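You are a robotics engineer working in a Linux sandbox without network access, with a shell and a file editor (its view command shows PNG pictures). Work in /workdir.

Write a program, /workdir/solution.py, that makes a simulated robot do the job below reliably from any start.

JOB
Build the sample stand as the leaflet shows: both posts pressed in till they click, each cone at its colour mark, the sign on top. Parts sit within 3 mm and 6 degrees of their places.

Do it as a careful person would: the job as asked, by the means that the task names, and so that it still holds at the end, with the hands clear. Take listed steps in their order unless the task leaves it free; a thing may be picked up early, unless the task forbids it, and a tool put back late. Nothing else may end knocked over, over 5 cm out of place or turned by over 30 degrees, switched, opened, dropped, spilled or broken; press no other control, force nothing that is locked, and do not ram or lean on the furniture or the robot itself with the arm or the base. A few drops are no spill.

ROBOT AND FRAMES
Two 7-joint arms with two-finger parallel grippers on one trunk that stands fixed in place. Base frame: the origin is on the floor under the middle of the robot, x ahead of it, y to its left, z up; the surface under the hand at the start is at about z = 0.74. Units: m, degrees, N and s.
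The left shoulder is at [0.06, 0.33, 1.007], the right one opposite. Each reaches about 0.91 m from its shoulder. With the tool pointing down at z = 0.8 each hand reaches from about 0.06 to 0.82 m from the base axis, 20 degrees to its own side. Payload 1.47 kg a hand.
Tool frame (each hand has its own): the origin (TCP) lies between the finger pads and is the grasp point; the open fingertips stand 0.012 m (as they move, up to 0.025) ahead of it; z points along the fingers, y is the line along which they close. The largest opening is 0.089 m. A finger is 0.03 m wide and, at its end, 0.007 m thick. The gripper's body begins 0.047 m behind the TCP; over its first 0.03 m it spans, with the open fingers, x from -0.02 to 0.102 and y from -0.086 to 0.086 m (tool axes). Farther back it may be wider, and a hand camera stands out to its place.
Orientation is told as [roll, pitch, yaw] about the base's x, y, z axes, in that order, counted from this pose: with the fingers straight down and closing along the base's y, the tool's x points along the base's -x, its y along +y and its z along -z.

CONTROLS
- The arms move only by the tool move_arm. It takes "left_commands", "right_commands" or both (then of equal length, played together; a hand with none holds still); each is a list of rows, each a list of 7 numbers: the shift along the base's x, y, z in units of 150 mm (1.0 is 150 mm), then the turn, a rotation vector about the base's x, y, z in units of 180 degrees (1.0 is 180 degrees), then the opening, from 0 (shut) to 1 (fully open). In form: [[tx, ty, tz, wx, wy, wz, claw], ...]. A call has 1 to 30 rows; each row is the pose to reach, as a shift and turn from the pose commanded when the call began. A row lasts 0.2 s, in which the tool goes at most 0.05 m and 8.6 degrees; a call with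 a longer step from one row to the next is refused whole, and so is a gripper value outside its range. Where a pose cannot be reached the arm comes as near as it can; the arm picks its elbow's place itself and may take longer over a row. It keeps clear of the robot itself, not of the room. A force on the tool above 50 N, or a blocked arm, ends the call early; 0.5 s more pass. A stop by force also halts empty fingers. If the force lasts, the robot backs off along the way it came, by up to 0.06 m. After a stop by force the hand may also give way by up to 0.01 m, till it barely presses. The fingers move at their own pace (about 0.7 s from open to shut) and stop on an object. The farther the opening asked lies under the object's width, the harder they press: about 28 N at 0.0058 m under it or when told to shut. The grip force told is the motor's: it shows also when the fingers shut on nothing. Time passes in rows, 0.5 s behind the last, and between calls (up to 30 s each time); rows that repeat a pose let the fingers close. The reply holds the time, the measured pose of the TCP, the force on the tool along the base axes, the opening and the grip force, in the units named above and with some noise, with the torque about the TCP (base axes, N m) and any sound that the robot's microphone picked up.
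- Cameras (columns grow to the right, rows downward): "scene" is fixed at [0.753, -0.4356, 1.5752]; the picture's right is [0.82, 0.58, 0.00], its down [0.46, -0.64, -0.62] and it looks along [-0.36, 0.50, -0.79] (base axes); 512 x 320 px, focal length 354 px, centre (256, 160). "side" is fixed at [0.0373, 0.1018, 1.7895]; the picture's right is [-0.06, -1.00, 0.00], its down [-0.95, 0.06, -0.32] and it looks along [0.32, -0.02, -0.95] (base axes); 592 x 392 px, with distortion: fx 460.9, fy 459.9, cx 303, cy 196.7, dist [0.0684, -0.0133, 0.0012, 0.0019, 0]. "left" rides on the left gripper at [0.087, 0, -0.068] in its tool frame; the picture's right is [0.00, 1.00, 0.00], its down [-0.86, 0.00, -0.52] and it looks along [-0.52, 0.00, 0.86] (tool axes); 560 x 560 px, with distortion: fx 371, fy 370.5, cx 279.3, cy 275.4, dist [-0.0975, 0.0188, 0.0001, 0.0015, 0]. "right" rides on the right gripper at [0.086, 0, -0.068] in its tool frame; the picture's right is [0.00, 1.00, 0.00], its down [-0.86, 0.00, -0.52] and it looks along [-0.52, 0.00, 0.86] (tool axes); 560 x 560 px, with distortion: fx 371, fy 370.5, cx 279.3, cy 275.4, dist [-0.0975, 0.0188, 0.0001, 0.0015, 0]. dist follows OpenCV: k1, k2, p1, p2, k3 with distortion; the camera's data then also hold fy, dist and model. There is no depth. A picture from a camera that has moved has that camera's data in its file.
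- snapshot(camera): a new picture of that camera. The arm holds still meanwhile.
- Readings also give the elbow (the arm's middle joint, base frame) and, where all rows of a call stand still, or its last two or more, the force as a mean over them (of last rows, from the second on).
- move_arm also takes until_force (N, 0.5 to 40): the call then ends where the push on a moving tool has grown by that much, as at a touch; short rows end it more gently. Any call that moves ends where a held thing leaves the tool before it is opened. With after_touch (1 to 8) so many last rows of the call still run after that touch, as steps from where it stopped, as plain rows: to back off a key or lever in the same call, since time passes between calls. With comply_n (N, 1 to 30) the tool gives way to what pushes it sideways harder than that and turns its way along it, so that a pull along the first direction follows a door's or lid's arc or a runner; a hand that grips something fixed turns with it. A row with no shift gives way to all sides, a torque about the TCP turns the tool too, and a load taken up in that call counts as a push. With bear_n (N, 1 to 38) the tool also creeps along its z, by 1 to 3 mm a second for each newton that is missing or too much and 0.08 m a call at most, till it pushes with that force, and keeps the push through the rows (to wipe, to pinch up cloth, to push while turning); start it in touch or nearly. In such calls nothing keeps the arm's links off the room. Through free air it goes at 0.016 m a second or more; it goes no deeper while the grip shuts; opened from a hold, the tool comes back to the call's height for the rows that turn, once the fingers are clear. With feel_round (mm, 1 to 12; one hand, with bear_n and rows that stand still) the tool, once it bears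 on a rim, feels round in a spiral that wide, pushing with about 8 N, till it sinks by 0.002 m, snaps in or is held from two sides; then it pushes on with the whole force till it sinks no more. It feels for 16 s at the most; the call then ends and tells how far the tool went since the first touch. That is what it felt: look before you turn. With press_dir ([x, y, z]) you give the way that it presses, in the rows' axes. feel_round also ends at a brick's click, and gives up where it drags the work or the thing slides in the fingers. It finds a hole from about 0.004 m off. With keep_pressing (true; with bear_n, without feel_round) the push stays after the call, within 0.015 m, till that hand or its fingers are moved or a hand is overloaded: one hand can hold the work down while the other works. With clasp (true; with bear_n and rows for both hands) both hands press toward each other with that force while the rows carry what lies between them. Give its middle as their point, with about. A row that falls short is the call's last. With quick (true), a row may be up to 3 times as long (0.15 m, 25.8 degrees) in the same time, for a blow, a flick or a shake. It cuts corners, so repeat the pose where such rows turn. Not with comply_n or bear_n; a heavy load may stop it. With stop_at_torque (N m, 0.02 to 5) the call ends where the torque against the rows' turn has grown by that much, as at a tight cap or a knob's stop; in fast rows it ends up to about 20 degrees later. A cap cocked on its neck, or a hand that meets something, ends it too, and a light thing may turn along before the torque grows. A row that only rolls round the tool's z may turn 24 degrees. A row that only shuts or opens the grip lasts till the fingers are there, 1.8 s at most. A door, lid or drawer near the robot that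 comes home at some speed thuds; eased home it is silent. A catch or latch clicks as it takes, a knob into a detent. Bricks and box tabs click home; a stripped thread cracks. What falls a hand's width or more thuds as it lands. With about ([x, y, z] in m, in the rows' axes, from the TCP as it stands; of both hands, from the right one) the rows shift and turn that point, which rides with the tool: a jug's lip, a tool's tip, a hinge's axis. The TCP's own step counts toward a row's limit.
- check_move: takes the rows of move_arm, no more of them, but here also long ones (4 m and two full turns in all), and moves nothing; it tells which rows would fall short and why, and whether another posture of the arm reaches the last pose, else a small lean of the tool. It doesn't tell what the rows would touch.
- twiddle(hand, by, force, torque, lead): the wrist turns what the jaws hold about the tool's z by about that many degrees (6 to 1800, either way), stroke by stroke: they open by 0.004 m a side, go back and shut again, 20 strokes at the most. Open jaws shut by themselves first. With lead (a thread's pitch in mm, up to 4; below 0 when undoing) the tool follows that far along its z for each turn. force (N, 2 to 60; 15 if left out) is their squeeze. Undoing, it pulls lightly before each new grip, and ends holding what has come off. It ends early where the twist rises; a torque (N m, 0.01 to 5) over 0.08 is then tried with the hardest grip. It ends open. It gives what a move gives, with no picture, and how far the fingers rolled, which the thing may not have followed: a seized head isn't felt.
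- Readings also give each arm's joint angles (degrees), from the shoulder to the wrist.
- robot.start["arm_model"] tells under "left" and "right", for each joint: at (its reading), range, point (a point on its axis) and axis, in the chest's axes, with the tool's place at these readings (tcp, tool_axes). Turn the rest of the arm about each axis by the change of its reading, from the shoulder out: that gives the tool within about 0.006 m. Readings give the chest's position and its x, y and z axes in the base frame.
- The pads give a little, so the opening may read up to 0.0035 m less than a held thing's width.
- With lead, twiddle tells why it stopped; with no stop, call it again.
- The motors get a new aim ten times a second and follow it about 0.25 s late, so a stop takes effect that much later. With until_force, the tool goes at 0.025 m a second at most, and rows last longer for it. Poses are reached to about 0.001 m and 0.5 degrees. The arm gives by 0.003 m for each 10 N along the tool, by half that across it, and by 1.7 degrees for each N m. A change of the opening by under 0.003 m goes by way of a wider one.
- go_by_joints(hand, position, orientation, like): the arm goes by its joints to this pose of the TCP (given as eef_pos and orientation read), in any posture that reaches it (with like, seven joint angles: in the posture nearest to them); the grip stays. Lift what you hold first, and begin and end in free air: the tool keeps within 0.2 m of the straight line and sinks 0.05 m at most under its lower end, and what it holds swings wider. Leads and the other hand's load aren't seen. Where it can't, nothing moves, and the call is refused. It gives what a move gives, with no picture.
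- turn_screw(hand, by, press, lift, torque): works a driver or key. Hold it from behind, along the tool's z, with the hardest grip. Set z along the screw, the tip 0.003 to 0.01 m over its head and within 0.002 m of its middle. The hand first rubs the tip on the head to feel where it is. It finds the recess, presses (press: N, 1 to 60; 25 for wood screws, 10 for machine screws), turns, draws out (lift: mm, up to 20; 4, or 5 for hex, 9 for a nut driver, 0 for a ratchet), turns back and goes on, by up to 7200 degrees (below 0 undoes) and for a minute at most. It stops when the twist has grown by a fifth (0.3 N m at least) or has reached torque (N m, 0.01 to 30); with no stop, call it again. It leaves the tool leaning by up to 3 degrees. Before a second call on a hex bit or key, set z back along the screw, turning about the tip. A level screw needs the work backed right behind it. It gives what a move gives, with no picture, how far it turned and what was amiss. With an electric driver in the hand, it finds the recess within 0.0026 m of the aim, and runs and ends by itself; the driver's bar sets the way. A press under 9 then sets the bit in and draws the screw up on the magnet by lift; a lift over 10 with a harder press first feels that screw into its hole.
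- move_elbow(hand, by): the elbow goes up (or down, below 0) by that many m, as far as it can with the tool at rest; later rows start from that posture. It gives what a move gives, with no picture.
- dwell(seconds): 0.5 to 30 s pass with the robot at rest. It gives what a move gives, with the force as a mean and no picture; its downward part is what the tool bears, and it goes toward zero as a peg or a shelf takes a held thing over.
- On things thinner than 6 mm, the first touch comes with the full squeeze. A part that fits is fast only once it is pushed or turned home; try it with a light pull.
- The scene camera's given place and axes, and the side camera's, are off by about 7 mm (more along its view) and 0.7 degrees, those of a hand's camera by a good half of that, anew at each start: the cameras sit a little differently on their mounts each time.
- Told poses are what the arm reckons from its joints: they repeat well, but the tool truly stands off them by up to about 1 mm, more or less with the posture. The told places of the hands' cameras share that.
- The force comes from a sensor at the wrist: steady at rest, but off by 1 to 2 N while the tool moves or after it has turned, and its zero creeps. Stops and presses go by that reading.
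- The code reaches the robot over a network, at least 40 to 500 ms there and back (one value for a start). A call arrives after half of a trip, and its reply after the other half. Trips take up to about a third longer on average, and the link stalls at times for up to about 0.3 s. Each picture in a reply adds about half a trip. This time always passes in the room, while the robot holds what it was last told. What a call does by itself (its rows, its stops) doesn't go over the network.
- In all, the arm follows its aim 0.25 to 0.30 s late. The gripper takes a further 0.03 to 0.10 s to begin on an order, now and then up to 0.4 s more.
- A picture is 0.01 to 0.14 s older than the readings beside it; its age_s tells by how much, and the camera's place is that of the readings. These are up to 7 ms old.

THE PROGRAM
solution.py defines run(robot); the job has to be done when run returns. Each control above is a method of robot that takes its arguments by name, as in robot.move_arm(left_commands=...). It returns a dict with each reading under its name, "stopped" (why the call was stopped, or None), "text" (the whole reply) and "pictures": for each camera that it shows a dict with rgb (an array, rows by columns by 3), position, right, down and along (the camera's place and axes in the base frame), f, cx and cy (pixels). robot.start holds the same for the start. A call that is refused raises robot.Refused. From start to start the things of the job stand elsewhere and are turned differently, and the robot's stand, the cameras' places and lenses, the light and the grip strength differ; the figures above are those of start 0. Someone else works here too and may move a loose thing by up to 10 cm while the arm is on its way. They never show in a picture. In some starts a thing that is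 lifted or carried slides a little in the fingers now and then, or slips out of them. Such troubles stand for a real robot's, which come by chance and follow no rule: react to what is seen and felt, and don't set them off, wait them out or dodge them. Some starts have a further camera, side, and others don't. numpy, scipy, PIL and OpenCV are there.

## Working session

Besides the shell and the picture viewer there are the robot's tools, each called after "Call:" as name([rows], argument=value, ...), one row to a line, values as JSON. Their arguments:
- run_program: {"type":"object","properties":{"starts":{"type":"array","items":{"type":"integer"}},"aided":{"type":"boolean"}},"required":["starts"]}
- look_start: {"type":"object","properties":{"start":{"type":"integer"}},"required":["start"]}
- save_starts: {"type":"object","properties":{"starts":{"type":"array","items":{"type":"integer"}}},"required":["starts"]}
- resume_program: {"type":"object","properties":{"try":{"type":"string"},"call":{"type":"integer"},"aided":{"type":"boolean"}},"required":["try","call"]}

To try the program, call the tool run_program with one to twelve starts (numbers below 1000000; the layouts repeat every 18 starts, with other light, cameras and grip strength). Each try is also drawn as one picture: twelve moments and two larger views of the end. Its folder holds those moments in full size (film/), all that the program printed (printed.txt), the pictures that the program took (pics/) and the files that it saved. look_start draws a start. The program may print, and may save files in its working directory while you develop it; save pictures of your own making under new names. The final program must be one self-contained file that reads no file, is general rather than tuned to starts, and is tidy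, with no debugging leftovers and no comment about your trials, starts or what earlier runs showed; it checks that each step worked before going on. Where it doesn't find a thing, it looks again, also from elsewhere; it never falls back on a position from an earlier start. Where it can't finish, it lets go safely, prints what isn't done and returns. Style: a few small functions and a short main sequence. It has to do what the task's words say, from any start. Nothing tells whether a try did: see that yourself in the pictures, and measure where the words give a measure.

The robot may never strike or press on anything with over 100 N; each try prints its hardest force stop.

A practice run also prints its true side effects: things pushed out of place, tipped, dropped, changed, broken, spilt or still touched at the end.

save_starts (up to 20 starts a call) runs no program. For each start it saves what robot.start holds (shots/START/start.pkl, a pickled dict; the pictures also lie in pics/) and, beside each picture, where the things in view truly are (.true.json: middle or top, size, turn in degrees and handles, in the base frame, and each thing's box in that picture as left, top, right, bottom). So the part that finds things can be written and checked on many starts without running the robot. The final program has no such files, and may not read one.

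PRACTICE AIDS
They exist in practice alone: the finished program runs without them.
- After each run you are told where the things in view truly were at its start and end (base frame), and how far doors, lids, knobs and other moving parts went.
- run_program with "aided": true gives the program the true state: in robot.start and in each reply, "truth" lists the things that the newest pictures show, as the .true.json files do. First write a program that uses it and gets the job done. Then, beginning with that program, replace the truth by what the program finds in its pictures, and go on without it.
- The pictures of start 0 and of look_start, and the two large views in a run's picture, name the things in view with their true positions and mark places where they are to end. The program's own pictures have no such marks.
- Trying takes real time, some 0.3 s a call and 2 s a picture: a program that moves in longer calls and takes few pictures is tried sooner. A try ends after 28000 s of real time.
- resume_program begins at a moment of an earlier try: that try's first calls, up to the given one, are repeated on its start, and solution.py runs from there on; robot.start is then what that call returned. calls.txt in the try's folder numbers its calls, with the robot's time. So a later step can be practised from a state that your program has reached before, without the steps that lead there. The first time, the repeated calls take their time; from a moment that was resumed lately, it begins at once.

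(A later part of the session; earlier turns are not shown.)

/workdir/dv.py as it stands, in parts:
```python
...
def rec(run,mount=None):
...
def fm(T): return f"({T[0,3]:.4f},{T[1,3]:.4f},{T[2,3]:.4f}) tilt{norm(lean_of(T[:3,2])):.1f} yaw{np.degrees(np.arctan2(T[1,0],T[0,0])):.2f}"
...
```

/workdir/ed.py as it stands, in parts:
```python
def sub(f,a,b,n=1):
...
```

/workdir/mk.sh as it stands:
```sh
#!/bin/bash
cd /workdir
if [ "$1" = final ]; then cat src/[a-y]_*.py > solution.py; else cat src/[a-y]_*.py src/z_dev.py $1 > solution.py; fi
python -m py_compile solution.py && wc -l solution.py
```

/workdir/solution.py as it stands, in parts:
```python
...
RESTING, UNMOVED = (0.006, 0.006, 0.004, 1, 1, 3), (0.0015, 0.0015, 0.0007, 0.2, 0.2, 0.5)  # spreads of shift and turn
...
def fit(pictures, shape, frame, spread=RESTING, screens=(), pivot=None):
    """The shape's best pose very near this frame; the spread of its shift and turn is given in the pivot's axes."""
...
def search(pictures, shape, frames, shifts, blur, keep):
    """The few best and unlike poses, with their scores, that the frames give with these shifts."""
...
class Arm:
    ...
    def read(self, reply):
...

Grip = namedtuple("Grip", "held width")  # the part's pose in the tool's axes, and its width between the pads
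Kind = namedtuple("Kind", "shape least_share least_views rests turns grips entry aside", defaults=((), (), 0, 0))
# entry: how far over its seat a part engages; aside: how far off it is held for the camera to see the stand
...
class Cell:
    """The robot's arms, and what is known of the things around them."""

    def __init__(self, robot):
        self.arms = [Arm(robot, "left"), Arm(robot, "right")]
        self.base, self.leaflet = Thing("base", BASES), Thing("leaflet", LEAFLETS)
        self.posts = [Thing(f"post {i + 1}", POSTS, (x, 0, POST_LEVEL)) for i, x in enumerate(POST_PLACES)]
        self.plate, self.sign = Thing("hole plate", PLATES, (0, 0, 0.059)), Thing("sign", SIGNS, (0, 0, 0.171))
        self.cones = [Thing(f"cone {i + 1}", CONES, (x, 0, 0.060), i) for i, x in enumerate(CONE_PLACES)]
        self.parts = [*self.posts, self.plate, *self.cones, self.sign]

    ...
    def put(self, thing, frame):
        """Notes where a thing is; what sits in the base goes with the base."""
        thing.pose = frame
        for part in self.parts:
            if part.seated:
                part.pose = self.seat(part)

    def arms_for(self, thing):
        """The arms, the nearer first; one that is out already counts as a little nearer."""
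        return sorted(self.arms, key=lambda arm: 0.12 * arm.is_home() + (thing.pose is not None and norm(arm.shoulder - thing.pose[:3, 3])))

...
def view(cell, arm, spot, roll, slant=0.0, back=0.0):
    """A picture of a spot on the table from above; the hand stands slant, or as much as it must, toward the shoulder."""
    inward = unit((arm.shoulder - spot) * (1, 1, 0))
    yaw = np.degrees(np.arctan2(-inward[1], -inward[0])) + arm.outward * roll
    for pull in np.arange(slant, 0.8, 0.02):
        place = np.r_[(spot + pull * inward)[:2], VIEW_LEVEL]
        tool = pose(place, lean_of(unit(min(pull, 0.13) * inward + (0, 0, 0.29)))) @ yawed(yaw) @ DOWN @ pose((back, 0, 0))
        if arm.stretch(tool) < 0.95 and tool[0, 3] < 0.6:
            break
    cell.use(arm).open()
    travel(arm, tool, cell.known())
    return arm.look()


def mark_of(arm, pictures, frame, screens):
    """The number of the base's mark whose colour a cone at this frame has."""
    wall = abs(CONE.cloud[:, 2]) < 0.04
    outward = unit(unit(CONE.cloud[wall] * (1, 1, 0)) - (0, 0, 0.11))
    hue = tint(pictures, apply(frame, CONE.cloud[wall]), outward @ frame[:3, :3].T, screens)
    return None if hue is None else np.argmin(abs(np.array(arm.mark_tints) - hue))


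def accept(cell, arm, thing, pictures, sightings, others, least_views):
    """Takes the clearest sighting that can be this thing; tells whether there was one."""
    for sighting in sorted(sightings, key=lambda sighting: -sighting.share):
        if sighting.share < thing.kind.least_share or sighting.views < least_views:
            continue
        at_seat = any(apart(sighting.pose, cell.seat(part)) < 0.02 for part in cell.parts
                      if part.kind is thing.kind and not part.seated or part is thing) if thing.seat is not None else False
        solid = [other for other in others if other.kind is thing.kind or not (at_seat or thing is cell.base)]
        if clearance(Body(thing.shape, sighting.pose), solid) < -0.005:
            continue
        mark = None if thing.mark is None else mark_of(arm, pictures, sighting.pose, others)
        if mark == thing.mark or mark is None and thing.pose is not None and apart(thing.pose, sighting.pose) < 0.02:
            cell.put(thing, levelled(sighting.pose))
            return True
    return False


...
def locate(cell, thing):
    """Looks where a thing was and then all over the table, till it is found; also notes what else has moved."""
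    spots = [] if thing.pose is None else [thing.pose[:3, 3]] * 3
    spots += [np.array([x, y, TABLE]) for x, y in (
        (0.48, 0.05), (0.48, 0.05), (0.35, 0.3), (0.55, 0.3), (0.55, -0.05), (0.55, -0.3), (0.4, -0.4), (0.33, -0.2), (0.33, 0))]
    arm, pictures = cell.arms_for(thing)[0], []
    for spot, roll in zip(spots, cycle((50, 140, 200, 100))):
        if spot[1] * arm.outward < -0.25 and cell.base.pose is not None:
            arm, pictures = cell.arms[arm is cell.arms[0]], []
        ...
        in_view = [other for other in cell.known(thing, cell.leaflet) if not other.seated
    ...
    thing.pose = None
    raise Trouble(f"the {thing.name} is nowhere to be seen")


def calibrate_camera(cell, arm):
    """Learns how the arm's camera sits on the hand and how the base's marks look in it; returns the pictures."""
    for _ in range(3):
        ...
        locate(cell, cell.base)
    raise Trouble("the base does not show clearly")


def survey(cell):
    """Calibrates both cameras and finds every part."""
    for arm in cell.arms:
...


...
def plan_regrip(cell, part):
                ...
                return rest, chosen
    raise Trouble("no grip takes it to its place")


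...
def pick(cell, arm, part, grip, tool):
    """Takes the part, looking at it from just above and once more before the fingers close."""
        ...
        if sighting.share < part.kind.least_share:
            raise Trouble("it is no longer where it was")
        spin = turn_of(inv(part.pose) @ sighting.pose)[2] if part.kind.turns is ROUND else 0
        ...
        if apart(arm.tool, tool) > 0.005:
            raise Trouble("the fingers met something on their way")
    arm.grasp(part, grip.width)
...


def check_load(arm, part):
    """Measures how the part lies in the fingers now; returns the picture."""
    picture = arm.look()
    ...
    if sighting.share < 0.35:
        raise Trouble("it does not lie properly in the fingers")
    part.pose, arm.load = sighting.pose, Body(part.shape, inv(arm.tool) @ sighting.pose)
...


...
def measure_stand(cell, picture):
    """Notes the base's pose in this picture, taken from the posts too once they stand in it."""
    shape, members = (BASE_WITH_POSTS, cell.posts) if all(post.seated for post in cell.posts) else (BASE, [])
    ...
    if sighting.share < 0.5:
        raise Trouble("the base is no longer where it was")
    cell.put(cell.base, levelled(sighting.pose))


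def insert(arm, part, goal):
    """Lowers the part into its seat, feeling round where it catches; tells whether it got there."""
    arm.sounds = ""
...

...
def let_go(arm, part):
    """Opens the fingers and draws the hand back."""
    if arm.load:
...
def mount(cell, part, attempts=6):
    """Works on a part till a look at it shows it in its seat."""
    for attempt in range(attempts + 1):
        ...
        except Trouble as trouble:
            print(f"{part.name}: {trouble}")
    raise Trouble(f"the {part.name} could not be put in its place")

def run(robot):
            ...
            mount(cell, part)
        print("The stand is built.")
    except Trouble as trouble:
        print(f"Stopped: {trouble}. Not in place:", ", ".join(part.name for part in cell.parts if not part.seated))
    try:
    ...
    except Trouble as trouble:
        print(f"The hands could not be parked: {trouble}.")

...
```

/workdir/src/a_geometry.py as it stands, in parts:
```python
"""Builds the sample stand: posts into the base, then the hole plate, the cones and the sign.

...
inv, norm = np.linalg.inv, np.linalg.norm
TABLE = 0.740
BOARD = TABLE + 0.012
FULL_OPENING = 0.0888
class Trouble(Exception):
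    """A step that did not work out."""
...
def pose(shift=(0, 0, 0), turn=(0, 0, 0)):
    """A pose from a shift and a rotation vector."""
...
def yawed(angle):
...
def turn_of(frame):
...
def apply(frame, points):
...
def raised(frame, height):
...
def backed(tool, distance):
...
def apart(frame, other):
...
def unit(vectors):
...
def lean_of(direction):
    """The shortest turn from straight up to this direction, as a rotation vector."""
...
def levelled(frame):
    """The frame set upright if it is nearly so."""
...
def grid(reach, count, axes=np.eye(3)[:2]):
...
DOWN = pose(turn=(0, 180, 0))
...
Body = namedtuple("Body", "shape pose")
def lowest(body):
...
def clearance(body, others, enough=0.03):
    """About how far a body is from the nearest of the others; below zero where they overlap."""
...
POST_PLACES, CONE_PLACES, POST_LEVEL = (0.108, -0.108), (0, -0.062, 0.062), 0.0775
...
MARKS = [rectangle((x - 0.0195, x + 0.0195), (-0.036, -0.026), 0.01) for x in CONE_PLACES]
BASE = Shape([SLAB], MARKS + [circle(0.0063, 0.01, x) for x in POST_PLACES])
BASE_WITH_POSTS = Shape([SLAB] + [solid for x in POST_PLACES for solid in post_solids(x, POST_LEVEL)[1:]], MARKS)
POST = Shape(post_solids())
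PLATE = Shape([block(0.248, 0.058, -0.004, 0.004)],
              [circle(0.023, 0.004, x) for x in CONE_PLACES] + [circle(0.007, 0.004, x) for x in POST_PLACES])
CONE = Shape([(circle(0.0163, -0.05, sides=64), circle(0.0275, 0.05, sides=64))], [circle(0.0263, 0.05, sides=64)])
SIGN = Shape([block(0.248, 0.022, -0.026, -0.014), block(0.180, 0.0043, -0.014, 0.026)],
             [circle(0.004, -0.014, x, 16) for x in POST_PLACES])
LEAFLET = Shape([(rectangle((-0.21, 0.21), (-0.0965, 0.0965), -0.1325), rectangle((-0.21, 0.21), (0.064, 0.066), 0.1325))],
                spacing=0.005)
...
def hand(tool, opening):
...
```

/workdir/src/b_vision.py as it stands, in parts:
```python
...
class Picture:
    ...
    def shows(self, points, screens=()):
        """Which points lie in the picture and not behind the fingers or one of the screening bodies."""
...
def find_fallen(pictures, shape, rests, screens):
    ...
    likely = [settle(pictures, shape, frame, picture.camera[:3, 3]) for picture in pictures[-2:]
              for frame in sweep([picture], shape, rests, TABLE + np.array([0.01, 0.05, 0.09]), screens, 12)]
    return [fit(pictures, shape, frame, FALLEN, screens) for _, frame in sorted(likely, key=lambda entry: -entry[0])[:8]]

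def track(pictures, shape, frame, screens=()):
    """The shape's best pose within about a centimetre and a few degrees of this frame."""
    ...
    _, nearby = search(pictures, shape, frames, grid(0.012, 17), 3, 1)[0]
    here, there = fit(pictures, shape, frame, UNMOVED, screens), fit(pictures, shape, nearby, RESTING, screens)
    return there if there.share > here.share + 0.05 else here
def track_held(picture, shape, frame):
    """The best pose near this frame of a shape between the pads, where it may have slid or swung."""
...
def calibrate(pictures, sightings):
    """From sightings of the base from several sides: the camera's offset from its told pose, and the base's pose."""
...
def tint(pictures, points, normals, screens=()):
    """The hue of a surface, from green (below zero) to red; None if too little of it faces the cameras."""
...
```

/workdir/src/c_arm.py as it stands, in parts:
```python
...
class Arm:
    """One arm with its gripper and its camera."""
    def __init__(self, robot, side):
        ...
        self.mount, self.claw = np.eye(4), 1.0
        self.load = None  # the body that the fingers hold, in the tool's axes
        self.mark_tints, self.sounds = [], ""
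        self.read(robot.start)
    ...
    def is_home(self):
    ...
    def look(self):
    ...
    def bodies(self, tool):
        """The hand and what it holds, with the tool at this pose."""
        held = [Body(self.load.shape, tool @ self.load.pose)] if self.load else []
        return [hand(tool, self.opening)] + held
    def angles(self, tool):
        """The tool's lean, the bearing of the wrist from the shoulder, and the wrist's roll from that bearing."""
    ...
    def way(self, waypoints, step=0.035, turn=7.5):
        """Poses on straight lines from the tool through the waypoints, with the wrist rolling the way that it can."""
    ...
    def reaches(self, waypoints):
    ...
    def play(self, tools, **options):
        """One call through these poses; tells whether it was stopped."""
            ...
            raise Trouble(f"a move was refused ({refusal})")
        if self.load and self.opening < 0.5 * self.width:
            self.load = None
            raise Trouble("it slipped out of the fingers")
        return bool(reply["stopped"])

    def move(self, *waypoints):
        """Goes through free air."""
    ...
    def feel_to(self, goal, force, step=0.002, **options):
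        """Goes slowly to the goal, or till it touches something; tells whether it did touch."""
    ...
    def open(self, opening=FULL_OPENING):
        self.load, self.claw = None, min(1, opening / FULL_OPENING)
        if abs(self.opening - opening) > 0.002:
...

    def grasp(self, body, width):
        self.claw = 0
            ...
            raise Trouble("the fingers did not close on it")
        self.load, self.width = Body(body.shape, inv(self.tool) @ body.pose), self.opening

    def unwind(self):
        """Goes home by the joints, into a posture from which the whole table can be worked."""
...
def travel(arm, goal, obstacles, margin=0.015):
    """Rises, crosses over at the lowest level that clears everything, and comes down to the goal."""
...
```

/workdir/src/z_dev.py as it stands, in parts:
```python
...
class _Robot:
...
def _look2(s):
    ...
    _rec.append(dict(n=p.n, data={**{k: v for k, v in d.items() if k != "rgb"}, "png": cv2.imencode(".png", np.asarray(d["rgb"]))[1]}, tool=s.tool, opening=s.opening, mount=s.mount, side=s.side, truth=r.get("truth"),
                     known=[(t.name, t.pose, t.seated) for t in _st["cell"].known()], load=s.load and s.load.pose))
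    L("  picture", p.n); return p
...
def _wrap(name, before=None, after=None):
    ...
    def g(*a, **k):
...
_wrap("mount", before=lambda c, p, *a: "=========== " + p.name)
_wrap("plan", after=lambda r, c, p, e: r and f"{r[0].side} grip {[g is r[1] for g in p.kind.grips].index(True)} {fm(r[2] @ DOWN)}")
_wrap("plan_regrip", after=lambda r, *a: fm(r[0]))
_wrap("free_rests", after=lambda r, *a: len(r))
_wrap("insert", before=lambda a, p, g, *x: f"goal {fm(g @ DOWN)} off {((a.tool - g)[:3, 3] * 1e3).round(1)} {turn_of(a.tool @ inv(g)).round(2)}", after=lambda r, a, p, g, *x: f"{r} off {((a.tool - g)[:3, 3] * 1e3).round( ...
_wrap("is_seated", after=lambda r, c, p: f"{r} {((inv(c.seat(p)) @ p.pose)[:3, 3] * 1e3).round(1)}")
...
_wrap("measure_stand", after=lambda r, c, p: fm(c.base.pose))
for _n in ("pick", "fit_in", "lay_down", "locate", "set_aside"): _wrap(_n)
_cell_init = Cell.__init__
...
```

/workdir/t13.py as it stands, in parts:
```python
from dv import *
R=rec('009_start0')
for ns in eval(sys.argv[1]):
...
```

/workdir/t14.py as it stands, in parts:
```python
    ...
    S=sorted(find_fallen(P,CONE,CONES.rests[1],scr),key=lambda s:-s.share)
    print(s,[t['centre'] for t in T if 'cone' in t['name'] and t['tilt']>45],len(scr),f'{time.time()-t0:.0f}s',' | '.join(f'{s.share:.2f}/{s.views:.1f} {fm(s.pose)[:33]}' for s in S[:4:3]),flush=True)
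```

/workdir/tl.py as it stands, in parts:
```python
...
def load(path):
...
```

```bash
cd /workdir && cat > src/d_cell.py <<'E'
# ---------------------------------------------------------------- the things on the table

Grip = namedtuple("Grip", "held width")  # the part's pose in the tool's axes, and its width between the pads
Kind = namedtuple("Kind", "shape least_share least_views rests turns grips entry aside", defaults=((), (), 0, 0))
# entry: how far over its seat a part engages; aside: how far off it is held for the camera to see the stand


def grip(width, point, lean=0, depth=0.0, spin=0, roll=0):
    """A grip across a part's y axis at this point of it, which lies so deep ahead of the TCP."""
    return Grip(inv(backed(pose(point, (roll, 0, 0)) @ pose(turn=(0, lean, 0)) @ DOWN @ yawed(spin), depth)), width)


def resting(height, yaws=(0,), turn=(0, 0, 0)):
    return [yawed(yaw) @ pose((0, 0, height), turn) for yaw in yaws]


ROUND, ENDWISE, SIDEWAYS = range(0, 360, 15), (0, 180), (0, 20, -20)
BASES = Kind(BASE, 0.6, 0.6, [resting(0.01, range(0, 360, 8))])
LEAFLETS = Kind(LEAFLET, 0.6, 0.3, [resting(0.1305, range(-120, -59, 4))])
POSTS = Kind(POST, 0.42, 1.1, [resting(0.0855), resting(0.009, range(0, 360, 8), (0, 93, 0))], ROUND,
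             [grip(0.013, (0, 0, 0.0495), lean) for lean in SIDEWAYS]
             + [grip(width, (0, 0, height), 90 + lean, depth + abs(lean) / 4000, spin) for lean in SIDEWAYS for spin in ENDWISE
                for width, height, depth in ((0.013, -0.003, 0.019), (0.022, -0.045, 0.017))], 0.014)
PLATES = Kind(PLATE, 0.65, 1.1, [resting(0.014, range(0, 180, 6))], ENDWISE,
              [grip(0.058, (along, 0, 0), lean, depth) for along in (0.012, 0.05, -0.05) for lean in SIDEWAYS
               for depth in (0.010, 0.019)], 0.104, 0.135)
CONES = Kind(CONE, 0.5, 1.1, [resting(0.05), resting(0.0217, range(0, 360, 12), (0, 83.6, 0))], ROUND,
             [grip(0.054, (0, 0, 0.045), lean) for lean in SIDEWAYS]
             + [grip(width, (0, 0, height), 96 + lean, 0.011, spin) for lean in SIDEWAYS for spin in ENDWISE
                for width, height in ((0.044, -0.012), (0.040, -0.030))], 0.053)
SIGNS = Kind(SIGN, 0.5, 1.1, [resting(0.028, range(0, 180, 6)), resting(0.009, range(0, 360, 6), (96, 0, 0))], ENDWISE,
             [grip(0.0043, (0, 0, 0.017 + abs(lean) / 8000), lean) for lean in SIDEWAYS]
             + [grip(0.012, (0.111, 0, -0.02), 0, 0.019, spin, roll) for spin in ENDWISE for roll in (90, -90)], 0.014, 0.08)


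class Thing:
    def __init__(self, name, kind, seat=None, mark=None):
        self.name, self.kind, self.shape, self.mark = name, kind, kind.shape, mark
        self.seat = None if seat is None else pose(seat)  # in the base's axes
        self.pose, self.seated, self.clicked = None, False, False
        self.lost_at, self.blocked = None, []  # where it was last, and tool poses at which it could not be taken

    def lose(self):
        if self.pose is not None:
            self.lost_at, self.pose = self.pose[:3, 3], None


class Cell:
    """The robot's arms, and what is known of the things around them."""

    def __init__(self, robot):
        self.arms = [Arm(robot, "left"), Arm(robot, "right")]
        self.base, self.leaflet = Thing("base", BASES), Thing("leaflet", LEAFLETS)
        self.posts = [Thing(f"post {i + 1}", POSTS, (x, 0, POST_LEVEL)) for i, x in enumerate(POST_PLACES)]
        self.plate, self.sign = Thing("hole plate", PLATES, (0, 0, 0.059)), Thing("sign", SIGNS, (0, 0, 0.171))
        self.cones = [Thing(f"cone {i + 1}", CONES, (x, 0, 0.060), i) for i, x in enumerate(CONE_PLACES)]
        self.parts = [*self.posts, self.plate, *self.cones, self.sign]

    def known(self, *without):
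        return [thing for thing in [self.base, self.leaflet, *self.parts] if thing.pose is not None and thing not in without]

    def other(self, arm):
        return self.arms[arm is self.arms[0]]

    def around(self, arm, *without):
        """What this arm must keep clear of."""
        return self.known(arm.part, *without) + [hand(self.other(arm).tool, self.other(arm).opening)]

    def seat(self, part):
        return self.base.pose @ part.seat

    def put(self, thing, frame):
        """Notes where a thing is; what sits in the base goes with the base."""
        thing.pose = frame
        for part in self.parts:
            if part.seated:
                part.pose = self.seat(part)

    def arms_for(self, place):
        """The arms, the nearer first; one that is out already counts as a little nearer."""
        return sorted(self.arms, key=lambda arm: norm(arm.shoulder - place) + 0.12 * arm.is_home())

    def park(self, arm):
        if not arm.is_home():
            travel(arm, arm.home, self.around(arm))


# ---------------------------------------------------------------- finding

VIEW_LEVEL = 1.05
SEARCH_SPOTS = [(0.48, 0.05), (0.48, 0.05), (0.35, 0.3), (0.55, 0.3), (0.58, -0.05), (0.55, -0.3), (0.4, -0.4), (0.33, -0.2), (0.3, 0)]


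def view(cell, arm, spot, roll, slant=0.0, back=0.0):
    """A picture of a spot on the table from above; the hand stands slant, or as much as it must, toward the shoulder."""
    inward = unit((arm.shoulder - spot) * (1, 1, 0))
    yaw = np.degrees(np.arctan2(-inward[1], -inward[0])) + arm.outward * roll
    for pull in np.arange(slant, 0.8, 0.02):
        place = np.r_[(spot + pull * inward)[:2], VIEW_LEVEL]
        tool = pose(place, lean_of(unit(min(pull, 0.13) * inward + (0, 0, 0.29)))) @ yawed(yaw) @ DOWN @ pose((back, 0, 0))
        if arm.stretch(tool) < 0.95 and tool[0, 3] < 0.6:
            break
    cell.park(cell.other(arm))
    travel(arm, tool, cell.around(arm))
    arm.open()
    return arm.look()


def mark_of(arm, pictures, frame, screens):
    """The number of the base's mark whose colour a cone at this frame has."""
    wall = abs(CONE.cloud[:, 2]) < 0.04
    outward = unit(unit(CONE.cloud[wall] * (1, 1, 0)) - (0, 0, 0.11))
    hue = tint(pictures, apply(frame, CONE.cloud[wall]), outward @ frame[:3, :3].T, screens)
    return None if hue is None else np.argmin(abs(np.array(arm.mark_tints) - hue))


def accept(cell, arm, thing, pictures, sightings, others, least_share, least_views):
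    """Takes the clearest sighting that can be this thing; tells whether there was one."""
    for sighting in sorted(sightings, key=lambda sighting: -sighting.share):
        body = Body(thing.shape, sighting.pose)
        if sighting.share < least_share or sighting.views < least_views or lowest(body) < TABLE - 0.012:
            continue
        in_stand = thing is cell.base or thing in cell.parts and clearance(body, [Body(thing.shape, cell.seat(part))
                                                                                  for part in cell.parts if part.kind is thing.kind]) < 0
        if clearance(body, [other for other in others if other.kind is thing.kind or not in_stand]) < -0.005:
            continue
        mark = None if thing.mark is None else mark_of(arm, pictures, sighting.pose, others)
        if mark == thing.mark or mark is None and thing.pose is not None and apart(thing.pose, sighting.pose) < 0.02:
            cell.put(thing, levelled(sighting.pose))
            return True
    return False


def confirm(cell, arm, thing, pictures):
    """Whether the pictures show the thing about where it was or, if it has been lost, in its seat."""
    if thing.pose is None and (thing.lost_at is None or thing.seat is None):
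        return False
    others = cell.known(thing)
    sighting = track(pictures, thing.shape, cell.seat(thing) if thing.pose is None else thing.pose, others)
    return accept(cell, arm, thing, pictures, [sighting], others, thing.kind.least_share, 0.3)


def discover(cell, arm, things, pictures, finders):
    """Searches the pictures for things whose place is not known, first as they stand, then as they lie."""
    missing = list(things)
    for finder, lying, kind in product(finders, (False, True), (BASES, LEAFLETS, PLATES, SIGNS, POSTS, CONES)):
        wanted = [thing for thing in missing if thing.kind is kind]
        if wanted and lying < len(kind.rests) and kind.least_views < len(pictures):
            sightings = finder(pictures, kind.shape, kind.rests[lying], cell.known(*missing))
            least_share = max(kind.least_share, 0.58 if lying or finder is find_fallen else 0)
            for thing in wanted:
                if accept(cell, arm, thing, pictures, sightings, cell.known(*missing), least_share, kind.least_views):
                    missing.remove(thing)


def locate(cell, thing):
    """Looks where a thing was and then all over the table, till it is found and a further look confirms it."""
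    last = thing.lost_at if thing.pose is None else thing.pose[:3, 3]
    spots = ([] if last is None else [last] * 3) + [np.r_[spot, TABLE] for spot in SEARCH_SPOTS]
    arm, pictures = cell.arms_for(spots[0])[0], []
    for _, roll in zip(range(16), cycle((50, 140, 200, 100))):
        if thing.pose is None and not spots:
            break
        spot = spots.pop(0) if thing.pose is None else thing.pose[:3, 3]
        if spot[1] * arm.outward < -0.25 and cell.base.pose is not None:
            arm, pictures = cell.other(arm), []
        pictures = [*(pictures[-2:] if arm.mark_tints else []), view(cell, arm, spot, roll, back=0.06)]
        in_view = [other for other in cell.known(thing, cell.leaflet) if not other.seated
                   and pictures[-1].shows(apply(other.pose, other.shape.cloud), cell.known(other)).mean() > 0.8]
        moved = [other for other in in_view if not confirm(cell, arm, other, pictures[-1:])]
        discover(cell, arm, moved, pictures[-2:], [find_standing])
        if not confirm(cell, arm, thing, pictures[-1:]):
            thing.lose()
            discover(cell, arm, [thing], pictures, [find_standing, find_fallen] if thing in cell.parts else [find_standing])
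        elif not moved or len(pictures) > 1:
            return
    raise Trouble(f"the {thing.name} is nowhere to be seen")


def calibrate_camera(cell, arm):
    """Learns how the arm's camera sits on the hand and how the base's marks look in it; returns the pictures."""
    for _ in range(3):
        pictures = [view(cell, arm, cell.base.pose[:3, 3] + (ahead, outward * arm.outward, 0), roll, slant)
                    for ahead, outward, roll, slant in
                    ((0, -0.11, 40, 0), (0, 0, 100, 0.15), (0, 0.1, 210, 0.13), (-0.08, 0.03, 130, 0), (0.02, 0.12, 35, 0))]
        sightings = [track([picture], BASE, cell.base.pose, spread=RESTING) for picture in pictures]
        clear = [pair for pair in zip(pictures, sightings) if pair[1].share > 0.65 and pair[1].views > 0.5]
        if len(clear) >= 4:
            arm.mount, base = calibrate(*zip(*clear))
            cell.put(cell.base, levelled(base))
            for picture in pictures:
                picture.camera = picture.told @ arm.mount
            patches = [apply(base, grid(0.002, 4) * (6, 1, 0) + mark.mean(0)) for mark in MARKS]
            arm.mark_tints = [tint(pictures, patch, (0, 0, 1)) for patch in patches]
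            return pictures
        locate(cell, cell.base)
    raise Trouble("the base does not show clearly")


def survey(cell):
    """Calibrates both cameras and finds every part."""
    for arm in cell.arms:
        arm.unwind()
    locate(cell, cell.base)
    for arm, likely in zip(cell.arms, ([*cell.posts, cell.plate], [*cell.cones, cell.sign])):
        pictures = calibrate_camera(cell, arm)
        if cell.leaflet.pose is None:
            discover(cell, arm, [cell.leaflet], pictures[::4], [find_standing])
        pictures = pictures[2:] + [view(cell, arm, cell.base.pose[:3, 3] + (0, 0.25 * arm.outward, 0), 90)]
        discover(cell, arm, likely, pictures, [find_standing])
    for part in cell.parts:
        if part.pose is None:
            locate(cell, part)


E
cat > src/e_task.py <<'E'
# ---------------------------------------------------------------- planning

def clear_opening(width, gap):
    return min(FULL_OPENING, width + 2 * gap)


def holds(cell, arm, part, frame, grip, gap, rise):
    """The tool poses, with their costs and the handiest first, at which a hand has the part at this frame."""
    floor, options = min(BOARD, lowest(Body(part.shape, frame))) + 0.0005, []
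    for tool in (frame @ yawed(turn) @ inv(grip.held) for turn in part.kind.turns):
        lean, _, roll = arm.angles(tool)
        stretch = max(arm.stretch(tool), arm.stretch(raised(tool, rise)))
        if norm(lean) > 50 or not 25 < roll < 335 or stretch > 1:
            continue
        hands = [hand(tool, grip.width), hand(tool, clear_opening(grip.width, gap))]
        room = min(clearance(body, cell.known(part)) for body in hands)
        if room > 0.002 and min(map(lowest, hands)) > floor:
            cost = norm(lean) / 15 + 20 * max(0, stretch - 0.9) + max(0, 0.02 - room) / 0.005
            options.append((cost + abs((arm.outward * roll) % 360 - 100) / 150, tool))
    return sorted(options, key=lambda option: option[0])


def seat_holds(cell, arm, part, grip):
    return [tool for _, tool in holds(cell, arm, part, cell.seat(part), grip, 0.006, part.kind.entry + 0.04)]


def meetings(cell, giver, part, first):
    """Yields ways to pass a part on in the air: the giver's tool pose, and the other hand's grip and tool pose."""
    taker, giving, options = cell.other(giver), inv(first.held), []
    for second in part.kind.grips:
        for turn in part.kind.turns if seat_holds(cell, taker, part, second) else ():
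            taking = yawed(turn) @ inv(second.held)
            room = clearance(hand(giving, clear_opening(first.width, 0.006)), [hand(taking, clear_opening(second.width, 0.012))])
            if room > 0.005 and giving[:3, 2] @ taking[:3, 2] < 0.7:
                options.append((abs(giving[:3, 0] @ taking[:3, 1]) + 2 * abs(taking[2, 0]) - 50 * room, second, taking))
    for _, second, taking in sorted(options, key=lambda option: option[0])[:8]:
        toward, down = unit(giving[:3, 2] - taking[:3, 2]), unit(giving[:3, 2] + taking[:3, 2])
        between = np.eye(4)
        between[:3] = np.transpose([np.cross(toward, -down), toward, -down, (giving + taking)[:3, 3] / 2])
        for height, x, y, swing in product(np.arange(0.9, 1.07, 0.04), (0.45, 0.35), (0, 0.12, -0.12), (0, 25, -25)):
            frame = pose((x, y, height), (0, 0, 90 + 90 * giver.outward + swing)) @ inv(between)
            tools = frame @ giving, frame @ taking
            bodies = [Body(part.shape, frame), *(hand(tool, FULL_OPENING) for tool in tools)]
            if (all(30 < arm.angles(tool)[2] < 330 and arm.stretch(tool) < 0.95 for arm, tool in zip((giver, taker), tools))
                    and all(lowest(body) > BOARD + 0.05 and clearance(body, cell.known(part)) > 0.025 for body in bodies)):
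                yield tools[0], second, tools[1]
                break


def plan_pick(cell, part):
    """The arm, grip and tool pose to take the part with: such that this hand can seat it, or else pass it on."""
    picks = sorted(((cost + 2 * rank + number / 10, arm, grip, tool) for rank, arm in enumerate(cell.arms_for(part.pose[:3, 3]))
                    for number, grip in enumerate(part.kind.grips)
                    for cost, tool in holds(cell, arm, part, part.pose, grip, 0.012, 0.06)[:7:3]
                    if all(apart(tool, tried) > 0.008 or norm(tool - tried) > 0.3 for tried in part.blocked)),
                   key=lambda pick: pick[0])
    for passing, (_, arm, grip, tool) in product((False, True), picks):
        onward = ([way[0] for way in meetings(cell, arm, part, grip)] if passing else seat_holds(cell, arm, part, grip))[:4:3]
        if any(arm.reaches([backed(tool, 0.06), tool, raised(tool, 0.06), raised(goal, 0.05), goal]) for goal in onward):
            return arm, grip, tool
    raise Trouble("no grip takes it to its place")


# ---------------------------------------------------------------- handling

def take(cell, arm, part, grip, tool):
    """Closes the fingers on the part, after looking at it from close by and once more from the place of the grip."""
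    held, others = inv(tool) @ part.pose, cell.around(arm, part)
    travel(arm, backed(tool, 0.06), cell.around(arm))
    arm.open(clear_opening(grip.width, 0.012))
    try:
        for distance in (0.06, 0):
            sighting = track([arm.look()], part.shape, part.pose, others)
            if sighting.share < 0.85 * part.kind.least_share:
                raise Trouble("it is no longer where it was")
            spin = turn_of(inv(part.pose) @ sighting.pose)[2] if part.kind.turns is ROUND else 0
            part.pose = levelled(sighting.pose) @ yawed(-spin)
            tool = part.pose @ inv(held)
            if apart(arm.tool, backed(tool, distance)) > 0.0015:
                arm.feel_to(backed(tool, distance), 5)
            if distance:
                arm.feel_to(tool, 5, 0.004)
            if apart(arm.tool, tool) > 0.005:
                part.blocked.append(tool)
                raise Trouble("the fingers met something on their way")
        arm.grasp(part, grip.width)
    except Trouble:
        let_go(arm, clear_opening(grip.width, 0.012))
        raise
    part.seated = part.clicked = False


def let_go(arm, opening):
    """Opens the fingers and draws the hand back."""
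    arm.open(opening)
    arm.move(backed(arm.tool, 0.05))


def check_load(arm):
    """Measures how the part lies in the fingers now; returns the picture."""
    picture = arm.look()
    sighting = track_held(picture, arm.part.shape, arm.part.pose)
    if sighting.share < 0.35:
        raise Trouble("it does not lie properly in the fingers")
    arm.part.pose, arm.grip = sighting.pose, Grip(inv(arm.tool) @ sighting.pose, arm.grip.width)
    return picture


def hand_over(cell, giver, part):
    """Passes the part to the other hand, in a grip that can seat it."""
    taker = cell.other(giver)
    for giving, grip, taking in meetings(cell, giver, part, giver.grip):
        if giver.reaches([raised(giver.tool, 0.04), giving]):
            held = inv(taking) @ giving @ giver.grip.held
            travel(giver, giving, cell.around(giver))
            check_load(giver)
            taking = part.pose @ inv(held)
            if taker.reaches([backed(taking, 0.06), taking]):
                take(cell, taker, part, grip, taking)
                return let_go(giver, clear_opening(giver.opening, 0.006))
    raise Trouble("it cannot be passed to the other hand")


def measure_stand(cell, picture):
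    """Notes the base's pose in this picture, taken from the posts too once they stand in it."""
    shape, members = (BASE_WITH_POSTS, cell.posts) if all(post.seated for post in cell.posts) else (BASE, [])
    sighting = track([picture], shape, cell.base.pose, cell.known(cell.base, *members))
    if sighting.share < 0.5:
        raise Trouble("the base is no longer where it was")
    cell.put(cell.base, levelled(sighting.pose))


def insert(arm, part, goal):
    """Lowers the part into its seat, feeling round where it catches; tells whether it got there."""
    arm.sounds = ""
    for spiral in (2, 4, 0):
        short = (arm.tool - goal)[2, 3]
        arm.feel_to(raised(arm.tool, -short - 0.005), 4)
        if (arm.tool - goal)[2, 3] < 0.004:
            break
        if not spiral:
            return False
        arm.play([arm.tool] * 3, bear_n=8, feel_round=spiral, press_dir=[0, 0, -1])
    if part.kind is POSTS:
        for force in (8, 14):
            if "snap" not in arm.sounds:
                arm.feel_to(raised(arm.tool, -0.006), force, 0.001)
        part.clicked = "snap" in arm.sounds
    return True


def fit_in(cell, arm, part, tool):
    """Carries the held part to the stand, lines it up by what the camera shows and lowers it; tells whether it is in."""
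    entry, front = part.kind.entry, cell.base.pose[:3, 1] * -np.sign(cell.base.pose[0, 1])
    turned = inv(cell.base.pose) @ tool @ arm.grip.held
    travel(arm, pose(part.kind.aside * front) @ raised(tool, entry + 0.02), cell.around(arm))
    measure_stand(cell, check_load(arm))
    seat = cell.base.pose @ turned
    if part.kind.aside:
        arm.move(raised(seat @ inv(arm.grip.held), entry + 0.02))
        check_load(arm)
    arm.move(raised(seat @ inv(arm.grip.held), entry + 0.005))
    if insert(arm, part, seat @ inv(arm.grip.held)):
        return True
    arm.move(raised(arm.tool, max(0.02, entry + 0.02 - (part.pose - seat)[2, 3])))
    return False


def set_aside(cell, arm, origin):
    """Sets the held part down gently where it was taken from."""
    part = arm.part
    tools = [tool for _, tool in holds(cell, arm, part, origin, arm.grip, 0.006, 0.04)]
    tool = tools[0] if tools else pose((origin - part.pose)[:3, 3] * (1, 1, 0)) @ arm.tool
    height = lowest(Body(part.shape, tool @ arm.grip.held)) - BOARD
    try:
        travel(arm, raised(tool, 0.035 - height), cell.around(arm))
    finally:
        if arm.part:
            arm.feel_to(raised(arm.tool, TABLE - 0.003 - lowest(part)), 3, 0.003)
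        let_go(arm, clear_opening(arm.opening, 0.006))


def move_part(cell, part):
    """Takes the part and brings it into its seat, by way of the other hand if need be."""
    origin, (arm, grip, tool) = part.pose, plan_pick(cell, part)
    cell.park(cell.other(arm))
    take(cell, arm, part, grip, tool)
    arm.move(raised(arm.tool, 0.04))
    for _ in range(5):
        try:
            cell.park(cell.other(arm))
            check_load(arm)
            tool = next((tool for tool in seat_holds(cell, arm, part, arm.grip)[:6]
                         if arm.reaches([raised(tool, part.kind.entry + 0.04), tool])), None)
            if tool is None:
                hand_over(cell, arm, part)
            elif fit_in(cell, arm, part, tool):
                return let_go(arm, clear_opening(arm.opening, 0.006))
        except Trouble as trouble:
            print(f"{part.name}: {trouble}")
        arm = next((arm for arm in cell.arms if arm.part), None)
        if arm is None:
            return
    set_aside(cell, arm, origin)


def is_seated(cell, part):
    error = inv(cell.seat(part)) @ part.pose
    return (norm(error[:2, 3]) < 0.004 and abs(error[2, 3]) < 0.005 and norm(lean_of(error[:3, 2])) < 5
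            and (part.kind.turns is ROUND or abs(error[0, 1]) < 0.05) and (part.clicked or part.kind is not POSTS))


def mount(cell, part, attempts=6):
    """Works on a part till a look at it shows it in its seat."""
    for attempt in range(attempts + 1):
        locate(cell, part)
        part.seated = is_seated(cell, part)
        if part.seated:
            return
        try:
            if 0 < attempt < attempts:
                locate(cell, cell.base)
            if attempt < attempts:
                move_part(cell, part)
        except Trouble as trouble:
            print(f"{part.name}: {trouble}")
    raise Trouble(f"the {part.name} could not be put in its place")


def run(robot):
    cell = Cell(robot)
    try:
        survey(cell)
        lying_first = sorted(cell.cones, key=lambda cone: cone.pose[2, 2] > 0.9)
        for part in [*cell.posts, cell.plate, *lying_first, cell.sign]:
            mount(cell, part)
        print("The stand is built.")
    except Trouble as trouble:
        print(f"Stopped: {trouble}. Not in place:", ", ".join(part.name for part in cell.parts if not part.seated))
    try:
        for arm in cell.arms:
            cell.park(arm)
    except Trouble as trouble:
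        print(f"The hands could not be parked: {trouble}.")
E
python - <<'E'
from ed import *
sub('b','def track(pictures, shape, frame, screens=()):','def track(pictures, shape, frame, screens=(), spread=UNMOVED):')
sub('b','fit(pictures, shape, frame, UNMOVED, screens), fit','fit(pictures, shape, frame, spread, screens), fit')
sub('b','TABLE + np.array([0.01, 0.05, 0.09])','TABLE + np.arange(0.01, 0.18, 0.04)')
sub('c',"        self.load = None  # the body that the fingers hold, in the tool's axes\n","        self.part = self.grip = None  # what the fingers hold, and how\n")
sub('c',"held = [Body(self.load.shape, tool @ self.load.pose)] if self.load else []","held = [Body(self.part.shape, tool @ self.grip.held)] if self.part else []")
sub('c','''        if self.load and self.opening < 0.5 * self.width:
            self.load = None
            raise Trouble("it slipped out of the fingers")
''','''        if self.part:
            self.part.pose = self.tool @ self.grip.held
            if self.opening < 0.5 * self.grip.width:
                self.part.lose()
                self.part = None
                raise Trouble("it slipped out of the fingers")
''')
sub('c',"self.load, self.claw = None, min","self.part, self.claw = None, min")
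sub('c',"def grasp(self, body, width):","def grasp(self, part, width):")
sub('c',"self.load, self.width = Body(body.shape, inv(self.tool) @ body.pose), self.opening","self.part, self.grip = part, Grip(inv(self.tool) @ part.pose, self.opening)")
sub('z',"load=s.load and s.load.pose","load=s.part and s.grip.held")
sub('z','''_wrap("plan", after=lambda r, c, p, e: r and''','''_wrap("plan_pick", after=lambda r, c, p: r and''')
sub('z','''_wrap("plan_regrip", after=lambda r, *a: fm(r[0]))
_wrap("free_rests", after=lambda r, *a: len(r))
''','''_wrap("hand_over", before=lambda *a: "")
''')
sub('z','("pick", "fit_in", "lay_down", "locate", "set_aside")','("take", "fit_in", "locate", "set_aside", "travel")')
E
cat > t15.py <<'E'
from dv import *
class FR:
    Refused=RuntimeError
    def __init__(s,n): s.start=pickle.load(open(f'shots/{n}/start.pkl','rb'))
def setup(run):
    R=rec(run); P=R[max(R)]; c=Cell(FR(0))
    for a in c.arms: a.tool=a.home; a.reaches=lambda w: True
    for t in [c.base,c.leaflet,*c.parts]:
        for n,T,s in P.r['known']:
            if n==t.name: t.pose,t.seated=T,s
    return c
def test(c,p):
    t0=time.time()
    try: arm,g,tool=plan_pick(c,p)
    except Trouble as e: print(p.name,e); return
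    print(p.name,fm(p.pose),'|',arm.side,[x is g for x in p.kind.grips].index(True),fm(tool@DOWN),f'{time.time()-t0:.0f}s')
    if not seat_holds(c,arm,p,g):
        for a,g2,b in list(meetings(c,arm,p,g))[:2]:
            print('   ',fm(a@DOWN),int(arm.angles(a)[2]),[x is g2 for x in p.kind.grips].index(True),fm(b@DOWN),int(c.other(arm).angles(b)[2]),round(clearance(hand(a,g.width),[hand(b,g2.width+.024)]),3))
if __name__=='__main__':
    c=setup('009_start3')
    for p in c.cones+[c.sign]: test(c,p)
    c.sign.pose=pose((0.31,-0.096,0.761),(0,0,100))@pose(turn=(100,0,0)); test(c,c.sign)
    c=setup('009_start0'); p=c.posts[0]; p.pose=pose((0.4,-0.023,0.7805),(0,0,-105))@pose(turn=(0,99,0)); test(c,p); test(c,c.cones[1])
E
./mk.sh; python t15.py
```

```text
1118 solution.py
cone 1 (0.3832,-0.1214,0.8029) tilt0.0 yaw4.27 | right 0 (0.3832,-0.1214,0.8479) tilt0.0 yaw-160.73 1s
cone 2 (0.4709,-0.1496,0.8035) tilt0.0 yaw4.58 | right 0 (0.4709,-0.1496,0.8485) tilt0.0 yaw-40.42 1s
cone 3 (0.6485,-0.1235,0.7628) tilt84.4 yaw-0.60 | right 3 (0.6343,-0.1234,0.7724) tilt11.6 yaw179.61 1s
    (0.3393,-0.0229,0.9246) tilt48.0 yaw-115.00 210 0 (0.3607,0.0229,0.9554) tilt48.0 yaw-115.00 265 0.024
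    (0.3393,-0.0229,0.9246) tilt48.0 yaw-115.00 210 0 (0.3607,0.0229,0.9554) tilt48.0 yaw-93.18 280 0.023
sign (0.3076,-0.0974,0.7780) tilt0.0 yaw99.92 | right 2 (0.3076,-0.0974,0.7975) tilt20.0 yaw-80.08 0s
sign (0.3100,-0.0960,0.7610) tilt100.0 yaw100.00 | right 6 (0.2746,0.0105,0.7832) tilt10.0 yaw-80.00 0s
    (0.3913,0.1255,0.9336) tilt45.0 yaw-25.00 285 0 (0.5087,0.1145,0.9464) tilt45.0 yaw155.00 161 0.03
    (0.4229,-0.1693,0.9602) tilt45.0 yaw39.43 44 1 (0.4771,-0.0707,0.9998) tilt45.0 yaw25.00 60 0.03
post 1 (0.4000,-0.0230,0.7805) tilt99.0 yaw75.00 | right 10 (0.4126,0.0240,0.8091) tilt11.0 yaw-105.00 1s
    (0.4702,0.0768,0.8792) tilt55.0 yaw115.00 90 0 (0.4298,0.1632,0.9208) tilt55.0 yaw115.00 111 0.03
    (0.3298,-0.1632,0.8792) tilt55.0 yaw65.00 70 0 (0.3702,-0.0768,0.9208) tilt55.0 yaw-115.00 274 0.03
cone 2 (0.4438,-0.2698,0.7620) tilt85.6 yaw-90.29 | right 13 (0.4440,-0.2596,0.7720) tilt9.6 yaw-90.73 1s
    (0.4500,0.0991,0.8819) tilt38.0 yaw90.00 54 0 (0.4500,0.1409,0.9181) tilt38.0 yaw-90.00 275 0.015
    (0.4500,0.0991,0.8819) tilt38.0 yaw90.00 54 0 (0.4500,0.1409,0.9181) tilt38.0 yaw90.00 95 0.015
```

```bash
cd /workdir && python - <<'E'
from ed import *
sub('d','96 + lean, 0.011','84 + lean, 0.011')
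sub('d','90 + lean, depth','93 + lean, depth')
E
cat > res.py <<'E'
"""res.py RUN CALL [extra code]: dev build that resumes with the knowledge the run had at its first picture after CALL"""
import re,subprocess
from dv import *
run,call=sys.argv[1],int(sys.argv[2]); log=open(glob.glob(f'runs/{run}*/log.txt')[0]).read()
pics=[(int(c),int(n)) for c,n in re.findall(r'^\[(\d+) .*picture (\d+)',log,re.M)]
n=next((n for c,n in pics if c>call),pics[-1][1]); R=pickle.load(open(glob.glob(f'runs/{run}*/rec.pkl')[0],'rb')); r=R[n-1]
tints=[float(x) for x in re.findall(r'calibrate ->.*\n.*tint -> (\S+)\n.*tint -> (\S+)\n.*tint -> (\S+)',log) for x in x]
if not tints: old=open(glob.glob(f'runs/{run}*/solution.py')[0]).read(); S=eval(re.search(r'^_S = (.*)$',old,re.M)[1]); tints=S['tints']; mounts=S['mounts']
else: mounts={x['side']:x['mount'].round(7).tolist() for x in R if not np.allclose(x['mount'],np.eye(4))}
S=dict(known=[(a,T.round(7).tolist(),bool(s)) for a,T,s in r['known']],mounts=mounts,tints=tints)
open('extra.py','w').write(f'''
_S = {S!r}
def survey(cell):
    for k, arm in enumerate(cell.arms):
        arm.mount, arm.mark_tints = np.array(_S["mounts"][arm.side]), _S["tints"][3 * k:3 * k + 3]
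        arm.claw = min(1, arm.opening / FULL_OPENING)
    for name, T, seated in _S["known"]:
        for t in [cell.base, cell.leaflet, *cell.parts]:
            if t.name == name: t.pose, t.seated, t.clicked = np.array(T), seated, seated
    _after(cell)
def _after(cell): pass
_mount = mount
def mount(cell, part):
    if not part.seated: _mount(cell, part)
'''+'\n'.join(sys.argv[3:])+'\n')
subprocess.run(['./mk.sh','extra.py']); print('picture',n,[(a,s) for a,T,s in r['known'] if s])
E
grep -n "mount ====" runs/009_start3/log.txt; python res.py 009_start3 $(grep "mount =========== cone 3" runs/009_start3/log.txt | sed 's/^\[\([0-9]*\).*/\1/')
```

```text
68:[31 76s cpu31] mount =========== post 1
122:[53 127s cpu33] mount =========== post 2
165:[74 156s cpu35] mount =========== hole plate
216:[98 199s cpu37] mount =========== cone 3
1133 solution.py
picture 33 [('post 1', True), ('post 2', True), ('hole plate', True)]
```

Call:
resume_program(try="009_start3", call=98)

```text
start 3: the program ran to its end; ended at 405 s after 122 calls; force stops 0; side effects: none; picture: runs/010_start3/film.png
truly, at the start (base frame, m): white hole plate middle [0.29, 0.21, 0.768], turned -90.0 degrees; red sample cone middle [0.473, -0.148, 0.802], turned 12.0 degrees; cream sample cone middle [0.385, -0.12, 0.802], turned -90.0 degrees; green sample cone middle [0.649, -0.121, 0.761], turned 93.0 degrees; header sign middle [0.309, -0.096, 0.778], turned 100.0 degrees; wooden post middle [0.405, 0.26, 0.835], turned -90.0 degrees; wooden post middle [0.495, 0.26, 0.835], turned -90.0 degrees; slate stand base middle [0.435, 0.07, 0.762], turned -90.0 degrees; sample kit board middle [0.405, 0.07, 0.754], turned -90.0 degrees
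truly, at the end (base frame, m): white hole plate middle [0.434, 0.07, 0.821], turned -90.0 degrees; red sample cone middle [0.435, 0.131, 0.822], turned -160.0 degrees; cream sample cone middle [0.434, 0.07, 0.822], turned 11.0 degrees; green sample cone middle [0.434, 0.007, 0.822], turned 35.0 degrees; header sign middle [0.435, 0.07, 0.933], turned 90.0 degrees; wooden post middle [0.435, 0.178, 0.84], turned -110.0 degrees; wooden post middle [0.435, -0.038, 0.84], turned -85.0 degrees; blue tape gun middle [0.399, 0.679, 0.769], turned 10.0 degrees
cone 3: the arm did not get where it was sent
cone 2: the base is no longer where it was
The stand is built.
calls 122 pictures 31 clock 405.2 cpu 14
```

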